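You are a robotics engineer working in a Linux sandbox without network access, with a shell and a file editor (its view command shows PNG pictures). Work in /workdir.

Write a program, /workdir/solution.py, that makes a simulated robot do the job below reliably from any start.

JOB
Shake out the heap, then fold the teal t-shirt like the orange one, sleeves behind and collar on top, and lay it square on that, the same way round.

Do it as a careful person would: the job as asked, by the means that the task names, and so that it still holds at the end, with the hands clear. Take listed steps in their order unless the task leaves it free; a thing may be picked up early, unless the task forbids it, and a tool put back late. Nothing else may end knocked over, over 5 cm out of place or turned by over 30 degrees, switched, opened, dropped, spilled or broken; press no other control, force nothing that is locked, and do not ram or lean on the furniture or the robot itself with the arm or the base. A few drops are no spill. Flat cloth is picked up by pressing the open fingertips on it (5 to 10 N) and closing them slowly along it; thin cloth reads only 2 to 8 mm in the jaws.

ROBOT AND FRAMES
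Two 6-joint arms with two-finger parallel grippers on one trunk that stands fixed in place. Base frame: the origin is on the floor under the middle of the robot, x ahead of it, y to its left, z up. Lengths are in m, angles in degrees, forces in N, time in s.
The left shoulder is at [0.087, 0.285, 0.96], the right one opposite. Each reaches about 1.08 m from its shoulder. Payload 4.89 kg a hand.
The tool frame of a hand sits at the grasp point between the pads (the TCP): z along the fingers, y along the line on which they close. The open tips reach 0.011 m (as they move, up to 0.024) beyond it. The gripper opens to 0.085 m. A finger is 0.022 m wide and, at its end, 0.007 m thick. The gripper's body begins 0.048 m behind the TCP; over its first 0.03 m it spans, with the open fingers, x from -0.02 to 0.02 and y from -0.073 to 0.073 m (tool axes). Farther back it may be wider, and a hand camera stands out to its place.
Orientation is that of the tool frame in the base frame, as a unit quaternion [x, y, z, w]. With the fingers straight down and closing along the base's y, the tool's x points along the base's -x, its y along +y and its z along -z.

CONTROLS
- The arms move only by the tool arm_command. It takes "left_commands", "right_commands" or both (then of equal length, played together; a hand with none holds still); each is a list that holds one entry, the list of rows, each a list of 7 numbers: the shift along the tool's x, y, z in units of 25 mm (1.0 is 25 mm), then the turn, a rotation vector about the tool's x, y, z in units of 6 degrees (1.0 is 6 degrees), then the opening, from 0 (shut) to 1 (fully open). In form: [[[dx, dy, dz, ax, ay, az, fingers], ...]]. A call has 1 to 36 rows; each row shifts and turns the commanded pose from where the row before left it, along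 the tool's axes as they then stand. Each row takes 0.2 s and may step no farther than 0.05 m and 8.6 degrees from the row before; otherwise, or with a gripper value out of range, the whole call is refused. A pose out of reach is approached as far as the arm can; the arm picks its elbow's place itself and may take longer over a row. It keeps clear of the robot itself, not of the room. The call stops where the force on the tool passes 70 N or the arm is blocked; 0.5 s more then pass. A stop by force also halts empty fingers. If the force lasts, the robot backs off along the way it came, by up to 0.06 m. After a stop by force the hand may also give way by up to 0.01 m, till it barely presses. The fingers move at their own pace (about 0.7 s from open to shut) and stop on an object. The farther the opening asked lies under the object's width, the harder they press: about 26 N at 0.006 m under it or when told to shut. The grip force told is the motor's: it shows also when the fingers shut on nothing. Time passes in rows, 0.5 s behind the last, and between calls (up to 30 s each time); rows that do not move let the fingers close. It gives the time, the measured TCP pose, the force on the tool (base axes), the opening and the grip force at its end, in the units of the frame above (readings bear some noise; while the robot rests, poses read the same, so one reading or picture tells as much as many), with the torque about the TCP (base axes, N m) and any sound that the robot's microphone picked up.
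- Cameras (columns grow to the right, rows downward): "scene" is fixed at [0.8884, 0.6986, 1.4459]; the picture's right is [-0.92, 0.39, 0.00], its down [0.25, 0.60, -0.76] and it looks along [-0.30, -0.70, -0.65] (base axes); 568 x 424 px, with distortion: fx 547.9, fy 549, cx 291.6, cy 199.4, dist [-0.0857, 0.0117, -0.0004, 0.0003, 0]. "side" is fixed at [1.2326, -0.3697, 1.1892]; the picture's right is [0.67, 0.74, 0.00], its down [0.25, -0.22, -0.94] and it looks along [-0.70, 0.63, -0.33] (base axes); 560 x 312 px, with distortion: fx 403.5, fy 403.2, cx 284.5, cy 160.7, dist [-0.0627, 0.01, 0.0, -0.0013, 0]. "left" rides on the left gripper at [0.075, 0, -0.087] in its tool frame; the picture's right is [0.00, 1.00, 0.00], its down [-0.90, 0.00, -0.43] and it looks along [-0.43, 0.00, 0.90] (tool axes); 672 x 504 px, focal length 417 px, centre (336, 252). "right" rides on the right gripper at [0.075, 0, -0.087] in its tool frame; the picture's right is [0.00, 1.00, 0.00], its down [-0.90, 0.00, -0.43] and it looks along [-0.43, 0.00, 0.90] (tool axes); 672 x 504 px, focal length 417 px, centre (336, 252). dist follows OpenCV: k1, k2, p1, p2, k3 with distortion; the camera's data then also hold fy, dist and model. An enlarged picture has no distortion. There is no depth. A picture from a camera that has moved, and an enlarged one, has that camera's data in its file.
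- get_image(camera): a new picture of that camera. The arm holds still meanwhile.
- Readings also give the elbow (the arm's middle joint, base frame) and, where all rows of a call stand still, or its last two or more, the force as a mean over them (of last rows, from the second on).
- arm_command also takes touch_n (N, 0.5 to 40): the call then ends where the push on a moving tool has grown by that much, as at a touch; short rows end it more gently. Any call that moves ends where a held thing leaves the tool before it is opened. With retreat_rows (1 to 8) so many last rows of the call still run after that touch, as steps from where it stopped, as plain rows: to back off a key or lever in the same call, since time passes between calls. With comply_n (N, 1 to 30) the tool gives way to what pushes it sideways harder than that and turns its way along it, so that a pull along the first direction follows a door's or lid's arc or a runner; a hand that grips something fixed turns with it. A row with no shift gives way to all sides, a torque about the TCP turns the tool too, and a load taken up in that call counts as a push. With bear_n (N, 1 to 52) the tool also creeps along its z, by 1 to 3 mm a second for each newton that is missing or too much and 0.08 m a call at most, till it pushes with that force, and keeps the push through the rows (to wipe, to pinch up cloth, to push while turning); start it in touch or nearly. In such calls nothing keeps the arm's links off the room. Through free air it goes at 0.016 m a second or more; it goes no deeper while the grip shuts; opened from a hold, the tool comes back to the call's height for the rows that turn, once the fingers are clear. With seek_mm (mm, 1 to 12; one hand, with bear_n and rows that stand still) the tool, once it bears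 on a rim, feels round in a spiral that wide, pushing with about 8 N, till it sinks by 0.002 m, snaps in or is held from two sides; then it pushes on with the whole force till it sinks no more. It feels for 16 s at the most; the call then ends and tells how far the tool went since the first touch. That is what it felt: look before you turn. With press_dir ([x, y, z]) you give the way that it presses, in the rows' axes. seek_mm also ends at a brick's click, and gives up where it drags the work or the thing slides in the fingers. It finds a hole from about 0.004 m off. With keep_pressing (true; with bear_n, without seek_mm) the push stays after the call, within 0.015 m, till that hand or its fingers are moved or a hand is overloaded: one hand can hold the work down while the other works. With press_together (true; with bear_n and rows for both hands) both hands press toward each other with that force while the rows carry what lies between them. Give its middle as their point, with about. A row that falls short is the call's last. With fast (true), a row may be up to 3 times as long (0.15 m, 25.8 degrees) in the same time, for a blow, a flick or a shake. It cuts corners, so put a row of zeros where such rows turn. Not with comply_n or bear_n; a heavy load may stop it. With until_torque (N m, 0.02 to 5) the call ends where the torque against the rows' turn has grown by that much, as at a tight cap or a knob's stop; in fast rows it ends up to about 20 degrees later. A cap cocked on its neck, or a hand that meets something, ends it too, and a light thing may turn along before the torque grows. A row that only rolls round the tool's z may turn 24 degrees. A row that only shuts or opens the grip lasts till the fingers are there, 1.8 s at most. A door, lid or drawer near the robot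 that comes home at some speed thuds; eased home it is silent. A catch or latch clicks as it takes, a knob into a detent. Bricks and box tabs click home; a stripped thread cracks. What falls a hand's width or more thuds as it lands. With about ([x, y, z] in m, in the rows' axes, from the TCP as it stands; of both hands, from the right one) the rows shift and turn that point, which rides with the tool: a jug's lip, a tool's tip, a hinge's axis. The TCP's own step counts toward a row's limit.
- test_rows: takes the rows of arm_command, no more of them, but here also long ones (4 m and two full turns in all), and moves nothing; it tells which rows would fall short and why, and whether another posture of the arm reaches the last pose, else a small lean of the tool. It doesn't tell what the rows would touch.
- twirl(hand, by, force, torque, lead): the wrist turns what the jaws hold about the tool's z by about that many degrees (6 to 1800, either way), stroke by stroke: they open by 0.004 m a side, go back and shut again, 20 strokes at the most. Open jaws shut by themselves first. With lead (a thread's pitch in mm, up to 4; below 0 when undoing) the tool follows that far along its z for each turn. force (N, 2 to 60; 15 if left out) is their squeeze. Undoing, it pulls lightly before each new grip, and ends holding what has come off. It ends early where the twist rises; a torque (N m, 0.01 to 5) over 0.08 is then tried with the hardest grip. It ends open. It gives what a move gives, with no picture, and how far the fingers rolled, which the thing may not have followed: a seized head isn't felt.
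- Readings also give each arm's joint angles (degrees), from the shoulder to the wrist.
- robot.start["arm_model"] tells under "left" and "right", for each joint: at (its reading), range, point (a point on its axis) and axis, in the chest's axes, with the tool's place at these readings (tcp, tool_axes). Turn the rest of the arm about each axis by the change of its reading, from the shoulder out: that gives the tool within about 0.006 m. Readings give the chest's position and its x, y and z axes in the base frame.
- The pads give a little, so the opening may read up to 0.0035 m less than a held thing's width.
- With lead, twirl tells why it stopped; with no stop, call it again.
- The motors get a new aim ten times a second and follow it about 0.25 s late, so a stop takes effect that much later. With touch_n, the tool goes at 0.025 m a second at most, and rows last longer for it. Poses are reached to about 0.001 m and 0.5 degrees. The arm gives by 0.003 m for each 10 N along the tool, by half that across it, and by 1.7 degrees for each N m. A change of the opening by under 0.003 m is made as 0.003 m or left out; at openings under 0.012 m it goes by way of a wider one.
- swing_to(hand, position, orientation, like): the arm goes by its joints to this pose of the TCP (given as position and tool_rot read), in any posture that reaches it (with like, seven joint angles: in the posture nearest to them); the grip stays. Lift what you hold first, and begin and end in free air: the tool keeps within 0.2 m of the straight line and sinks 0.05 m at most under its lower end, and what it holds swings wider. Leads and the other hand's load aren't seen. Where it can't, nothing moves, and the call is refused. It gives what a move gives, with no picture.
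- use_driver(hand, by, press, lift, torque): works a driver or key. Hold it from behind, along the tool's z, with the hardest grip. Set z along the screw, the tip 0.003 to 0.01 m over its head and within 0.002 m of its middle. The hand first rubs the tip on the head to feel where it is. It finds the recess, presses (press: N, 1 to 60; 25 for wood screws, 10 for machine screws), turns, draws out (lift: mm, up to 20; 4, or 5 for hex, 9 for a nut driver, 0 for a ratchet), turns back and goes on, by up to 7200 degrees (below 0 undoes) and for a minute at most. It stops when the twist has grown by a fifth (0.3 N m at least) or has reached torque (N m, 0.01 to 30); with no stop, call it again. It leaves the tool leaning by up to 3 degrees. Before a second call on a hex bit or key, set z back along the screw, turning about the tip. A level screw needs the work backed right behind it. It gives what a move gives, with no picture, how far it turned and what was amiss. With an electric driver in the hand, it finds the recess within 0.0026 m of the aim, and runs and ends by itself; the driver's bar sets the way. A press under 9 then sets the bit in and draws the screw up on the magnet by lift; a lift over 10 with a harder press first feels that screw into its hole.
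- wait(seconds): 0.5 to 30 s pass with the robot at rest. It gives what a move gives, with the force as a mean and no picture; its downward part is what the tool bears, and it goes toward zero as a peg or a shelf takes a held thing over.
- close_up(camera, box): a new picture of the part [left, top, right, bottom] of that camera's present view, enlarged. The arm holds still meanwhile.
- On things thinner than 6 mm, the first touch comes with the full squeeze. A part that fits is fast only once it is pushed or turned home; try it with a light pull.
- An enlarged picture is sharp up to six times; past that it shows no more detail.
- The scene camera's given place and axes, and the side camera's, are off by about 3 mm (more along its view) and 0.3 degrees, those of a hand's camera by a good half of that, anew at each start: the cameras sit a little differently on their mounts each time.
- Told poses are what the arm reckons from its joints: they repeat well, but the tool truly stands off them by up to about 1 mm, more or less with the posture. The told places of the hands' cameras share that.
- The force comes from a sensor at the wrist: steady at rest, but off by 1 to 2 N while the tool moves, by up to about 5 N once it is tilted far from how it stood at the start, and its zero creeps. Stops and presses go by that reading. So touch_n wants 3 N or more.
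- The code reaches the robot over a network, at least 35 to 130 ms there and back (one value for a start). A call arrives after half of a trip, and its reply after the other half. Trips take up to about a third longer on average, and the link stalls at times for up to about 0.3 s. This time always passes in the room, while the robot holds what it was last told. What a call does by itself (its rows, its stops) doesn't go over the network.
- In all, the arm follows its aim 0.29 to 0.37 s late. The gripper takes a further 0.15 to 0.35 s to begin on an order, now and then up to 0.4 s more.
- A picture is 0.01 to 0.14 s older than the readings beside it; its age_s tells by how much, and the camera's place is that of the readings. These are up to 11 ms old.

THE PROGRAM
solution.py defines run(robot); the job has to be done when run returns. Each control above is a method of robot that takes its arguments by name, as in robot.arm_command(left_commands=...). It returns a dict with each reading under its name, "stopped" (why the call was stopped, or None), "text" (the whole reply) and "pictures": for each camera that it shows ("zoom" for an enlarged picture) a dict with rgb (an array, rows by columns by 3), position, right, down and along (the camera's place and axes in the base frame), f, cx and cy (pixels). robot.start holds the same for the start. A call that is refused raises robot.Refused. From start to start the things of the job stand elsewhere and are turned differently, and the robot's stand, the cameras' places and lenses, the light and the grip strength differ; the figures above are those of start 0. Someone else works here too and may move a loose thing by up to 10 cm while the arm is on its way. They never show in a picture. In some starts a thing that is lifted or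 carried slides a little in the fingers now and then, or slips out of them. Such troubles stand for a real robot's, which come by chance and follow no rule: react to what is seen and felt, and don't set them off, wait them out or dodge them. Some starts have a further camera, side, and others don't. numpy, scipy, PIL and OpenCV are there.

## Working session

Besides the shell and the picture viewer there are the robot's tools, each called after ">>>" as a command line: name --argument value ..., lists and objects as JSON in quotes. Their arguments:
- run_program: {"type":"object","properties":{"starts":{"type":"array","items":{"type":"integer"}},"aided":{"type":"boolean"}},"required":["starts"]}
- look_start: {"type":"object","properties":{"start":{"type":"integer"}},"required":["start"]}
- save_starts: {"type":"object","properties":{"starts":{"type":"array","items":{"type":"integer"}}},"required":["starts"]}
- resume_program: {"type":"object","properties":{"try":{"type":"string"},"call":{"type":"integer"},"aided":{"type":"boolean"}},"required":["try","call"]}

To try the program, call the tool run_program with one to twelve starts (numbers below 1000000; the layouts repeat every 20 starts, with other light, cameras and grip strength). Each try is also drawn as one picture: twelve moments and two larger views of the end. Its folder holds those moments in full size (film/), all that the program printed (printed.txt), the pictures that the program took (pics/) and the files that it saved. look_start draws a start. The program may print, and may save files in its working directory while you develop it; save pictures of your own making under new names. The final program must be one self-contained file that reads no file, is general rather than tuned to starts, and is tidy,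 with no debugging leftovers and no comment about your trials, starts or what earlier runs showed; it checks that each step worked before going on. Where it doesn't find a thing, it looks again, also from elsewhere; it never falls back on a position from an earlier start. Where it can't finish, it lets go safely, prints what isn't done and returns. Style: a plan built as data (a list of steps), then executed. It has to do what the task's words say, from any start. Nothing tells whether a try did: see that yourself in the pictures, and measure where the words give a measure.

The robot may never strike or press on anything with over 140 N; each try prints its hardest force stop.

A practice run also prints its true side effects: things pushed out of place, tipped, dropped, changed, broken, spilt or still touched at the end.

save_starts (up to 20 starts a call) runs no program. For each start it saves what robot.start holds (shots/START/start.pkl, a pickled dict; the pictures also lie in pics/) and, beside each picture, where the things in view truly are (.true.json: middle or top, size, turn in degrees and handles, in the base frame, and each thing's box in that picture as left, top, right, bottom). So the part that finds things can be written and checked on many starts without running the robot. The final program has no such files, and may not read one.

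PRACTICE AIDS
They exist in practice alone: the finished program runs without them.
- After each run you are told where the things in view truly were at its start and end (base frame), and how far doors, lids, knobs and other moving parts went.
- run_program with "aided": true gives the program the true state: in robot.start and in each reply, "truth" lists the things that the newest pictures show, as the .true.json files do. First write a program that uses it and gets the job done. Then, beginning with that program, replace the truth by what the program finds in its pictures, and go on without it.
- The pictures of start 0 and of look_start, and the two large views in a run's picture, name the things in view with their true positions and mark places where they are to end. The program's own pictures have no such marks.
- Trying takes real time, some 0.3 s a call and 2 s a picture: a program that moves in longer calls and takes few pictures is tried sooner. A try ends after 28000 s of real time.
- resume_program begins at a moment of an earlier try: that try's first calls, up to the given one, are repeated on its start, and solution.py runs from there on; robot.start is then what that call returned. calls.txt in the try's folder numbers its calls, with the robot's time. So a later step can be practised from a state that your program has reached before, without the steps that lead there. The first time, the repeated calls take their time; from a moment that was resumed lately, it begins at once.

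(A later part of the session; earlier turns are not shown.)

>>> run_program --starts '[101,102,104,105,107,109,110,111,113,115,118,119]'

```text
start 101: the program ran to its end; ended at 252 s after 101 calls; force stops 0; side effects: none; picture: runs/029_start101/film.png
truly, at the start (base frame, m): teal t-shirt middle [0.781, 0.22, 0.775], its own corners (two of the hem, then the upper outer ends) [[0.862, 0.215, 0.742], [0.786, 0.197, 0.741], [0.764, 0.318, 0.741], [0.842, 0.147, 0.744]], the middle of its top edge [0.69, 0.273, 0.741], 17% lying open; green lead plug middle [0.633, -0.169, 0.746], turned -1.0 degrees; white lead plug middle [0.669, -0.219, 0.746], turned -1.0 degrees; red lead plug middle [0.705, -0.239, 0.746], turned -1.0 degrees; blue lead plug middle [0.777, -0.269, 0.746], turned -1.0 degrees; black lead plug middle [0.741, -0.329, 0.746], turned -1.0 degrees; folded orange t-shirt middle [0.777, 0.54, 0.775], turned -96.0 degrees
truly, at the end (base frame, m): teal t-shirt middle [0.773, 0.531, 0.8], its own corners (two of the hem, then the upper outer ends) [[0.879, 0.551, 0.804], [0.863, 0.458, 0.798], [0.803, 0.564, 0.796], [0.79, 0.492, 0.794]], the middle of its top edge [0.848, 0.513, 0.814], 26% lying open; green lead plug middle [0.633, -0.169, 0.746], turned -1.0 degrees; white lead plug middle [0.669, -0.219, 0.746], turned -1.0 degrees; red lead plug middle [0.705, -0.239, 0.746], turned -1.0 degrees; black lead plug middle [0.741, -0.329, 0.746], turned -1.0 degrees; blue lead plug middle [0.777, -0.269, 0.746], turned -1.0 degrees
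Could not lay the shirt on the pile: the fingers did not get all layers of the folded shirt
Done: the teal shirt lies folded on the orange one.

start 102: the program ran to its end; ended at 328 s after 138 calls; force stops 0; side effects: none; picture: runs/029_start102/film.png
truly, at the start (base frame, m): teal t-shirt middle [0.799, 0.24, 0.775], its own corners (two of the hem, then the upper outer ends) [[0.718, 0.245, 0.742], [0.794, 0.263, 0.741], [0.816, 0.142, 0.741], [0.738, 0.313, 0.744]], the middle of its top edge [0.89, 0.187, 0.741], 17% lying open; green lead plug middle [0.633, -0.169, 0.746], turned -1.0 degrees; white lead plug middle [0.669, -0.219, 0.746], turned -1.0 degrees; red lead plug middle [0.705, -0.239, 0.746], turned -1.0 degrees; folded orange t-shirt middle [0.767, 0.633, 0.775], turned -78.0 degrees; folded grey t-shirt middle [0.77, 0.637, 0.754], turned -80.0 degrees; laundry tray middle [0.771, 0.634, 0.746], turned -79.0 degrees; blue lead plug middle [0.777, -0.269, 0.746], turned -1.0 degrees; black lead plug middle [0.741, -0.329, 0.746], turned -1.0 degrees
truly, at the end (base frame, m): teal t-shirt middle [0.757, 0.614, 0.801], its own corners (two of the hem, then the upper outer ends) [[0.854, 0.676, 0.796], [0.873, 0.624, 0.803], [0.762, 0.666, 0.812], [0.796, 0.618, 0.799]], the middle of its top edge [0.859, 0.647, 0.8], 25% lying open; green lead plug middle [0.633, -0.169, 0.746], turned -1.0 degrees; white lead plug middle [0.669, -0.219, 0.746], turned -1.0 degrees; red lead plug middle [0.705, -0.239, 0.746], turned -1.0 degrees; black lead plug middle [0.741, -0.329, 0.746], turned -1.0 degrees; blue lead plug middle [0.777, -0.269, 0.746], turned -1.0 degrees
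Could not spread it flat: the far sleeve does not lie free
Done: the teal shirt lies folded on the orange one.

start 104: the program ran to its end; ended at 214 s after 88 calls; force stops 0; side effects: none; picture: runs/029_start104/film.png
truly, at the start (base frame, m): teal t-shirt middle [0.781, 0.22, 0.775], its own corners (two of the hem, then the upper outer ends) [[0.862, 0.215, 0.742], [0.786, 0.197, 0.741], [0.764, 0.318, 0.741], [0.842, 0.147, 0.744]], the middle of its top edge [0.69, 0.273, 0.741], 17% lying open; green lead plug middle [0.633, -0.169, 0.746], turned -1.0 degrees; white lead plug middle [0.669, -0.219, 0.746], turned -1.0 degrees; red lead plug middle [0.705, -0.239, 0.746], turned -1.0 degrees; folded orange t-shirt middle [0.794, 0.573, 0.775], turned -110.0 degrees; folded grey t-shirt middle [0.798, 0.576, 0.754], turned -111.0 degrees; laundry tray middle [0.798, 0.573, 0.746], turned -110.0 degrees; blue lead plug middle [0.777, -0.269, 0.746], turned -1.0 degrees; black lead plug middle [0.741, -0.329, 0.746], turned -1.0 degrees
truly, at the end (base frame, m): teal t-shirt middle [0.786, 0.574, 0.8], its own corners (two of the hem, then the upper outer ends) [[0.908, 0.585, 0.796], [0.856, 0.501, 0.793], [0.833, 0.592, 0.801], [0.815, 0.551, 0.794]], the middle of its top edge [0.892, 0.514, 0.79], 28% lying open; green lead plug middle [0.633, -0.169, 0.746], turned -1.0 degrees; white lead plug middle [0.669, -0.219, 0.746], turned -1.0 degrees; red lead plug middle [0.705, -0.239, 0.746], turned -1.0 degrees; black lead plug middle [0.741, -0.329, 0.746], turned -1.0 degrees; blue lead plug middle [0.777, -0.269, 0.746], turned -1.0 degrees
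Done: the teal shirt lies folded on the orange one.

start 105: the program ran to its end; ended at 254 s after 107 calls; force stops 0; side effects: none; picture: runs/029_start105/film.png
truly, at the start (base frame, m): teal t-shirt middle [0.799, 0.24, 0.775], its own corners (two of the hem, then the upper outer ends) [[0.718, 0.245, 0.742], [0.794, 0.263, 0.741], [0.816, 0.142, 0.741], [0.738, 0.313, 0.744]], the middle of its top edge [0.89, 0.187, 0.741], 17% lying open; green lead plug middle [0.633, -0.169, 0.746], turned -1.0 degrees; white lead plug middle [0.669, -0.219, 0.746], turned -1.0 degrees; red lead plug middle [0.705, -0.239, 0.746], turned -1.0 degrees; blue lead plug middle [0.777, -0.269, 0.746], turned -1.0 degrees; black lead plug middle [0.741, -0.329, 0.746], turned -1.0 degrees; folded orange t-shirt middle [0.766, 0.626, 0.775], turned -81.0 degrees; folded grey t-shirt middle [0.769, 0.63, 0.754], turned -83.0 degrees; laundry tray middle [0.77, 0.627, 0.746], turned -82.0 degrees
truly, at the end (base frame, m): teal t-shirt middle [0.745, 0.632, 0.802], its own corners (two of the hem, then the upper outer ends) [[0.832, 0.668, 0.797], [0.846, 0.606, 0.79], [0.78, 0.674, 0.806], [0.708, 0.666, 0.801]], the middle of its top edge [0.859, 0.64, 0.789], 26% lying open; green lead plug middle [0.633, -0.169, 0.746], turned -1.0 degrees; white lead plug middle [0.669, -0.219, 0.746], turned -1.0 degrees; red lead plug middle [0.705, -0.239, 0.746], turned -1.0 degrees; black lead plug middle [0.741, -0.329, 0.746], turned -1.0 degrees; blue lead plug middle [0.777, -0.269, 0.746], turned -1.0 degrees
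Done: the teal shirt lies folded on the orange one.

start 107: the program ran to its end; ended at 535 s after 201 calls; force stops 0; side effects: none; picture: runs/029_start107/film.png
truly, at the start (base frame, m): teal t-shirt middle [0.799, 0.24, 0.775], its own corners (two of the hem, then the upper outer ends) [[0.718, 0.245, 0.742], [0.794, 0.263, 0.741], [0.816, 0.142, 0.741], [0.738, 0.313, 0.744]], the middle of its top edge [0.89, 0.187, 0.741], 17% lying open; green lead plug middle [0.633, -0.169, 0.746], turned -1.0 degrees; white lead plug middle [0.669, -0.219, 0.746], turned -1.0 degrees; red lead plug middle [0.705, -0.239, 0.746], turned -1.0 degrees; folded orange t-shirt middle [0.788, 0.627, 0.775], turned -116.0 degrees; blue lead plug middle [0.777, -0.269, 0.746], turned -1.0 degrees; folded grey t-shirt middle [0.793, 0.629, 0.754], turned -118.0 degrees; black lead plug middle [0.741, -0.329, 0.746], turned -1.0 degrees; laundry tray middle [0.792, 0.626, 0.746], turned -117.0 degrees
truly, at the end (base frame, m): teal t-shirt middle [0.779, 0.623, 0.799], its own corners (two of the hem, then the upper outer ends) [[0.881, 0.616, 0.794], [0.862, 0.549, 0.79], [0.821, 0.665, 0.802], [0.827, 0.629, 0.791]], the middle of its top edge [0.889, 0.561, 0.787], 27% lying open; green lead plug middle [0.633, -0.169, 0.746], turned -1.0 degrees; white lead plug middle [0.669, -0.219, 0.746], turned -1.0 degrees; red lead plug middle [0.705, -0.239, 0.746], turned -1.0 degrees; black lead plug middle [0.741, -0.329, 0.746], turned -1.0 degrees; blue lead plug middle [0.777, -0.269, 0.746], turned -1.0 degrees
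Could not spread it flat: the shirt does not come to lie flat
Done: the teal shirt lies folded on the orange one.

start 109: the program ran to its end; ended at 313 s after 125 calls; force stops 0; side effects: none; picture: runs/029_start109/film.png
truly, at the start (base frame, m): teal t-shirt middle [0.799, 0.24, 0.775], its own corners (two of the hem, then the upper outer ends) [[0.718, 0.245, 0.742], [0.794, 0.263, 0.741], [0.816, 0.142, 0.741], [0.738, 0.313, 0.744]], the middle of its top edge [0.89, 0.187, 0.741], 17% lying open; green lead plug middle [0.633, -0.169, 0.746], turned -1.0 degrees; white lead plug middle [0.669, -0.219, 0.746], turned -1.0 degrees; red lead plug middle [0.705, -0.239, 0.746], turned -1.0 degrees; blue lead plug middle [0.777, -0.269, 0.746], turned -1.0 degrees; black lead plug middle [0.741, -0.329, 0.746], turned -1.0 degrees; folded orange t-shirt middle [0.79, 0.661, 0.775], turned -99.0 degrees
truly, at the end (base frame, m): teal t-shirt middle [0.781, 0.655, 0.798], its own corners (two of the hem, then the upper outer ends) [[0.892, 0.704, 0.798], [0.871, 0.566, 0.788], [0.805, 0.674, 0.795], [0.783, 0.63, 0.795]], the middle of its top edge [0.899, 0.629, 0.789], 30% lying open; green lead plug middle [0.633, -0.169, 0.746], turned -1.0 degrees; white lead plug middle [0.669, -0.219, 0.746], turned -1.0 degrees; red lead plug middle [0.705, -0.239, 0.746], turned -1.0 degrees; black lead plug middle [0.741, -0.329, 0.746], turned -1.0 degrees; blue lead plug middle [0.777, -0.269, 0.746], turned -1.0 degrees
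Done: the teal shirt lies folded on the orange one.

start 110: the program ran to its end; ended at 209 s after 88 calls; force stops 0; side effects: none; picture: runs/029_start110/film.png
truly, at the start (base frame, m): teal t-shirt middle [0.781, 0.22, 0.775], its own corners (two of the hem, then the upper outer ends) [[0.862, 0.215, 0.742], [0.786, 0.197, 0.741], [0.764, 0.318, 0.741], [0.842, 0.147, 0.744]], the middle of its top edge [0.69, 0.273, 0.741], 17% lying open; green lead plug middle [0.633, -0.169, 0.746], turned -1.0 degrees; white lead plug middle [0.669, -0.219, 0.746], turned -1.0 degrees; red lead plug middle [0.705, -0.239, 0.746], turned -1.0 degrees; folded orange t-shirt middle [0.808, 0.568, 0.775], turned -99.0 degrees; blue lead plug middle [0.777, -0.269, 0.746], turned -1.0 degrees; black lead plug middle [0.741, -0.329, 0.746], turned -1.0 degrees; folded grey t-shirt middle [0.812, 0.571, 0.754], turned -101.0 degrees; laundry tray middle [0.812, 0.568, 0.746], turned -100.0 degrees
truly, at the end (base frame, m): teal t-shirt middle [0.791, 0.565, 0.799], its own corners (two of the hem, then the upper outer ends) [[0.906, 0.592, 0.797], [0.887, 0.512, 0.795], [0.81, 0.597, 0.797], [0.813, 0.534, 0.796]], the middle of its top edge [0.907, 0.531, 0.787], 28% lying open; green lead plug middle [0.633, -0.169, 0.746], turned -1.0 degrees; white lead plug middle [0.669, -0.219, 0.746], turned -1.0 degrees; red lead plug middle [0.705, -0.239, 0.746], turned -1.0 degrees; black lead plug middle [0.741, -0.329, 0.746], turned -1.0 degrees; blue lead plug middle [0.777, -0.269, 0.746], turned -1.0 degrees
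Done: the teal shirt lies folded on the orange one.

start 111: the program ran to its end; ended at 394 s after 157 calls; force stops 0; side effects: none; picture: runs/029_start111/film.png
truly, at the start (base frame, m): teal t-shirt middle [0.799, 0.24, 0.775], its own corners (two of the hem, then the upper outer ends) [[0.718, 0.245, 0.742], [0.794, 0.263, 0.741], [0.816, 0.142, 0.741], [0.738, 0.313, 0.744]], the middle of its top edge [0.89, 0.187, 0.741], 17% lying open; green lead plug middle [0.633, -0.169, 0.746], turned -1.0 degrees; white lead plug middle [0.669, -0.219, 0.746], turned -1.0 degrees; red lead plug middle [0.705, -0.239, 0.746], turned -1.0 degrees; folded orange t-shirt middle [0.786, 0.628, 0.775], turned -103.0 degrees; blue lead plug middle [0.777, -0.269, 0.746], turned -1.0 degrees
truly, at the end (base frame, m): teal t-shirt middle [0.772, 0.632, 0.8], its own corners (two of the hem, then the upper outer ends) [[0.889, 0.651, 0.798], [0.863, 0.585, 0.791], [0.821, 0.676, 0.806], [0.799, 0.595, 0.794]], the middle of its top edge [0.874, 0.589, 0.792], 25% lying open; green lead plug middle [0.633, -0.169, 0.746], turned -1.0 degrees; white lead plug middle [0.669, -0.219, 0.746], turned -1.0 degrees; red lead plug middle [0.705, -0.239, 0.746], turned -1.0 degrees; black lead plug middle [0.741, -0.329, 0.746], turned -1.0 degrees; blue lead plug middle [0.777, -0.269, 0.746], turned -1.0 degrees
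Could not spread it flat: the far sleeve does not lie free
Done: the teal shirt lies folded on the orange one.

start 113: the program ran to its end; ended at 244 s after 99 calls; force stops 0; side effects: none; picture: runs/029_start113/film.png
truly, at the start (base frame, m): teal t-shirt middle [0.799, 0.24, 0.775], its own corners (two of the hem, then the upper outer ends) [[0.718, 0.245, 0.742], [0.794, 0.263, 0.741], [0.816, 0.142, 0.741], [0.738, 0.313, 0.744]], the middle of its top edge [0.89, 0.187, 0.741], 17% lying open; folded orange t-shirt middle [0.758, 0.591, 0.775], turned -83.0 degrees; green lead plug middle [0.633, -0.169, 0.746], turned -1.0 degrees; folded grey t-shirt middle [0.761, 0.595, 0.754], turned -85.0 degrees; laundry tray middle [0.762, 0.593, 0.746], turned -84.0 degrees; white lead plug middle [0.669, -0.219, 0.746], turned -1.0 degrees; red lead plug middle [0.705, -0.239, 0.746], turned -1.0 degrees; blue lead plug middle [0.777, -0.269, 0.746], turned -1.0 degrees; black lead plug middle [0.741, -0.329, 0.746], turned -1.0 degrees
truly, at the end (base frame, m): teal t-shirt middle [0.739, 0.589, 0.802], its own corners (two of the hem, then the upper outer ends) [[0.829, 0.642, 0.795], [0.841, 0.542, 0.797], [0.758, 0.614, 0.799], [0.72, 0.586, 0.808]], the middle of its top edge [0.856, 0.588, 0.789], 27% lying open; green lead plug middle [0.633, -0.169, 0.746], turned -1.0 degrees; white lead plug middle [0.669, -0.219, 0.746], turned -1.0 degrees; red lead plug middle [0.705, -0.239, 0.746], turned -1.0 degrees; black lead plug middle [0.741, -0.329, 0.746], turned -1.0 degrees; blue lead plug middle [0.777, -0.269, 0.746], turned -1.0 degrees
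Done: the teal shirt lies folded on the orange one.

start 115: the program ran to its end; ended at 238 s after 97 calls; force stops 0; side effects: none; picture: runs/029_start115/film.png
truly, at the start (base frame, m): teal t-shirt middle [0.799, 0.24, 0.775], its own corners (two of the hem, then the upper outer ends) [[0.718, 0.245, 0.742], [0.794, 0.263, 0.741], [0.816, 0.142, 0.741], [0.738, 0.313, 0.744]], the middle of its top edge [0.89, 0.188, 0.741], 17% lying open; green lead plug middle [0.633, -0.169, 0.746], turned -1.0 degrees; white lead plug middle [0.669, -0.219, 0.746], turned -1.0 degrees; red lead plug middle [0.705, -0.239, 0.746], turned -1.0 degrees; blue lead plug middle [0.777, -0.269, 0.746], turned -1.0 degrees; folded orange t-shirt middle [0.787, 0.585, 0.775], turned -100.0 degrees; black lead plug middle [0.741, -0.329, 0.746], turned -1.0 degrees; folded grey t-shirt middle [0.791, 0.588, 0.754], turned -102.0 degrees; laundry tray middle [0.791, 0.585, 0.746], turned -101.0 degrees
truly, at the end (base frame, m): teal t-shirt middle [0.777, 0.584, 0.798], its own corners (two of the hem, then the upper outer ends) [[0.896, 0.63, 0.798], [0.884, 0.521, 0.798], [0.819, 0.617, 0.804], [0.799, 0.551, 0.79]], the middle of its top edge [0.89, 0.555, 0.796], 28% lying open; green lead plug middle [0.633, -0.169, 0.746], turned -1.0 degrees; white lead plug middle [0.669, -0.219, 0.746], turned -1.0 degrees; red lead plug middle [0.705, -0.239, 0.746], turned -1.0 degrees; black lead plug middle [0.741, -0.329, 0.746], turned -1.0 degrees; blue lead plug middle [0.777, -0.269, 0.746], turned -1.0 degrees
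Done: the teal shirt lies folded on the orange one.

start 118: the program ran to its end; ended at 239 s after 101 calls; force stops 0; side effects: none; picture: runs/029_start118/film.png
truly, at the start (base frame, m): teal t-shirt middle [0.781, 0.22, 0.775], its own corners (two of the hem, then the upper outer ends) [[0.862, 0.215, 0.742], [0.786, 0.197, 0.741], [0.764, 0.318, 0.741], [0.842, 0.147, 0.744]], the middle of its top edge [0.69, 0.273, 0.741], 17% lying open; folded orange t-shirt middle [0.785, 0.611, 0.775], turned -108.0 degrees; folded grey t-shirt middle [0.79, 0.614, 0.754], turned -110.0 degrees; laundry tray middle [0.789, 0.611, 0.746], turned -109.0 degrees; green lead plug middle [0.633, -0.169, 0.746], turned -1.0 degrees; white lead plug middle [0.669, -0.219, 0.746], turned -1.0 degrees; red lead plug middle [0.705, -0.239, 0.746], turned -1.0 degrees
truly, at the end (base frame, m): teal t-shirt middle [0.776, 0.613, 0.801], its own corners (two of the hem, then the upper outer ends) [[0.898, 0.623, 0.794], [0.861, 0.548, 0.79], [0.806, 0.643, 0.805], [0.785, 0.6, 0.796]], the middle of its top edge [0.883, 0.571, 0.79], 26% lying open; green lead plug middle [0.633, -0.169, 0.746], turned -1.0 degrees; white lead plug middle [0.669, -0.219, 0.746], turned -1.0 degrees; red lead plug middle [0.705, -0.239, 0.746], turned -1.0 degrees; black lead plug middle [0.741, -0.329, 0.746], turned -1.0 degrees; blue lead plug middle [0.777, -0.269, 0.746], turned -1.0 degrees
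Could not lay the shirt on the pile: the fingers did not get all layers of the folded shirt
Done: the teal shirt lies folded on the orange one.

start 119: the program ran to its end; ended at 316 s after 123 calls; force stops 0; side effects: none; picture: runs/029_start119/film.png
truly, at the start (base frame, m): teal t-shirt middle [0.799, 0.24, 0.775], its own corners (two of the hem, then the upper outer ends) [[0.718, 0.245, 0.742], [0.794, 0.263, 0.741], [0.816, 0.142, 0.741], [0.738, 0.313, 0.744]], the middle of its top edge [0.89, 0.187, 0.741], 17% lying open; green lead plug middle [0.633, -0.169, 0.746], turned -1.0 degrees; white lead plug middle [0.669, -0.219, 0.746], turned -1.0 degrees; red lead plug middle [0.705, -0.239, 0.746], turned -1.0 degrees; folded orange t-shirt middle [0.803, 0.536, 0.775], turned -62.0 degrees; folded grey t-shirt middle [0.804, 0.541, 0.754], turned -63.0 degrees; laundry tray middle [0.806, 0.538, 0.746], turned -63.0 degrees; blue lead plug middle [0.777, -0.269, 0.746], turned -1.0 degrees; black lead plug middle [0.741, -0.329, 0.746], turned -1.0 degrees
truly, at the end (base frame, m): teal t-shirt middle [0.783, 0.519, 0.8], its own corners (two of the hem, then the upper outer ends) [[0.842, 0.622, 0.806], [0.897, 0.519, 0.791], [0.791, 0.559, 0.802], [0.796, 0.518, 0.794]], the middle of its top edge [0.882, 0.578, 0.787], 28% lying open; green lead plug middle [0.633, -0.169, 0.746], turned -1.0 degrees; white lead plug middle [0.669, -0.219, 0.746], turned -1.0 degrees; red lead plug middle [0.705, -0.239, 0.746], turned -1.0 degrees; black lead plug middle [0.741, -0.329, 0.746], turned -1.0 degrees; blue lead plug middle [0.777, -0.269, 0.746], turned -1.0 degrees
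Done: the teal shirt lies folded on the orange one.
```

```bash
cd /workdir && md5sum solution.py && ls runs | grep 029 && cat mine/r.py && cat dev/geo.py && ls runs/029_start101 runs/029_start101/film && ls runs/029_start101/pics | tail -20
```

```text
9d6d6f1ebd86b5a866ca81912a082015  solution.py
029_start101
029_start102
029_start104
029_start105
029_start107
029_start109
029_start110
029_start111
029_start113
029_start115
029_start118
029_start119
"""rows: start; columns: hem-up packet, at the edge, result on the pile"""
import sys,glob,re; sys.path.insert(0,'dev'); import geo,cv2,numpy as np
G={'note':lambda *a:None}; exec(open('dev/core.py').read(),G)
run=sys.argv[1]; pats=sys.argv[2].split(','); per=int(sys.argv[3]); cells=[]
res=.00125 if per*len(pats)>5 else .001
for s in sys.argv[4:]:
    fs=sorted(glob.glob(f'runs/{run}_start{s}/c*look_left.png')); row=[]
    for pat in pats:
        name,i=pat.split(':'); sel=[f for f in fs if name in f]; n=int(.32/res)
        try: f=sel[int(i)]
        except IndexError: row.append(np.zeros((n,n,3),'u1')); continue
        p=geo.load(f); z=.797 if 'result' in f or 'pile' in name else .75
        v=G['View'](p,G['teal_pixels'],z); c=np.round((v.points.min(0)+v.points.max(0))/2,3)
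        im=geo.ortho(p,z,c[0]-.16,c[0]+.16,c[1]-.16,c[1]+.16,res)[:n,:n,::-1].astype('f4')
        im=np.clip(im*125/np.median(im[n//3:2*n//3,n//3:2*n//3,1]),0,255).astype('u1'); im=cv2.resize(im,(n,n))
        cv2.putText(im,s+' '+f.split('/')[-1][1:4],(2,12),0,.45,(0,0,255),1); row.append(im)
    cells.append(np.hstack(row))
while len(cells)%per: cells.append(cells[0]*0)
cv2.imwrite('mine/m.png',np.vstack([np.hstack(cells[i:i+per]) for i in range(0,len(cells),per)]))
import json, numpy as np, cv2
def load(f):
    p=json.load(open(f.replace('.png','.json'))); p={k:(np.array(v) if isinstance(v,list) else v) for k,v in p.items()}
    p['rgb']=cv2.imread(f)[...,::-1].copy(); return p
def project(p,X):
    d=np.asarray(X,float)-p['position']; z=d@p['along']; x=d@p['right']/z; y=d@p['down']/z
    if 'dist' in p:
        k1,k2,p1,p2,k3=p['dist']; r=x*x+y*y; s=1+k1*r+k2*r*r+k3*r**3
        x,y=x*s+2*p1*x*y+p2*(r+2*x*x), y*s+p1*(r+2*y*y)+2*p2*x*y
    return np.stack([p['cx']+p['f']*x,p['cy']+p.get('fy',p['f'])*y],-1),z
def ortho(p,z,x0=0.4,x1=1.35,y0=-0.35,y1=0.85,res=0.0015):
    xs=np.arange(x1,x0,-res); ys=np.arange(y1,y0,-res)
    X=np.stack(np.broadcast_arrays(xs[:,None],ys[None],z),-1)
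    uv,d=project(p,X); uv[d<0.02]=-1
    return cv2.remap(p['rgb'],uv[...,0].astype('f4'),uv[...,1].astype('f4'),cv2.INTER_LINEAR)
def grid(im,x1=1.35,y1=0.85,res=0.0015,step=0.1):
    im=im.copy()
    for x in np.arange(0,1.5,step):
        r=int(round((x1-x)/res)); cv2.line(im,(0,r),(im.shape[1],r),(255,255,255),1); cv2.putText(im,'%.2f'%x,(0,r-2),0,0.4,(255,0,0),1)
    for y in np.arange(-0.5,1,step):
        c=int(round((y1-y)/res)); cv2.line(im,(c,0),(c,im.shape[0]),(255,255,255),1); cv2.putText(im,'%.2f'%y,(c+2,12),0,0.4,(255,0,0),1)
    return im
runs/029_start101:
calls.txt
film
film.png
pics
printed.txt
solution.py

runs/029_start101/film:
00_0s.png
01_20s.png
02_33s.png
03_51s.png
04_72s.png
05_88s.png
06_108s.png
07_124s.png
08_160s.png
09_192s.png
10_215s.png
11_252s.png
077_left.json
077_left.png
084_left.json
084_left.png
086_left.json
086_left.png
093_left.json
093_left.png
094_left.json
094_left.png
095_left.json
095_left.png
107_left.json
107_left.png
108_left.json
108_left.png
122_left.json
122_left.png
128_left.json
128_left.png
```

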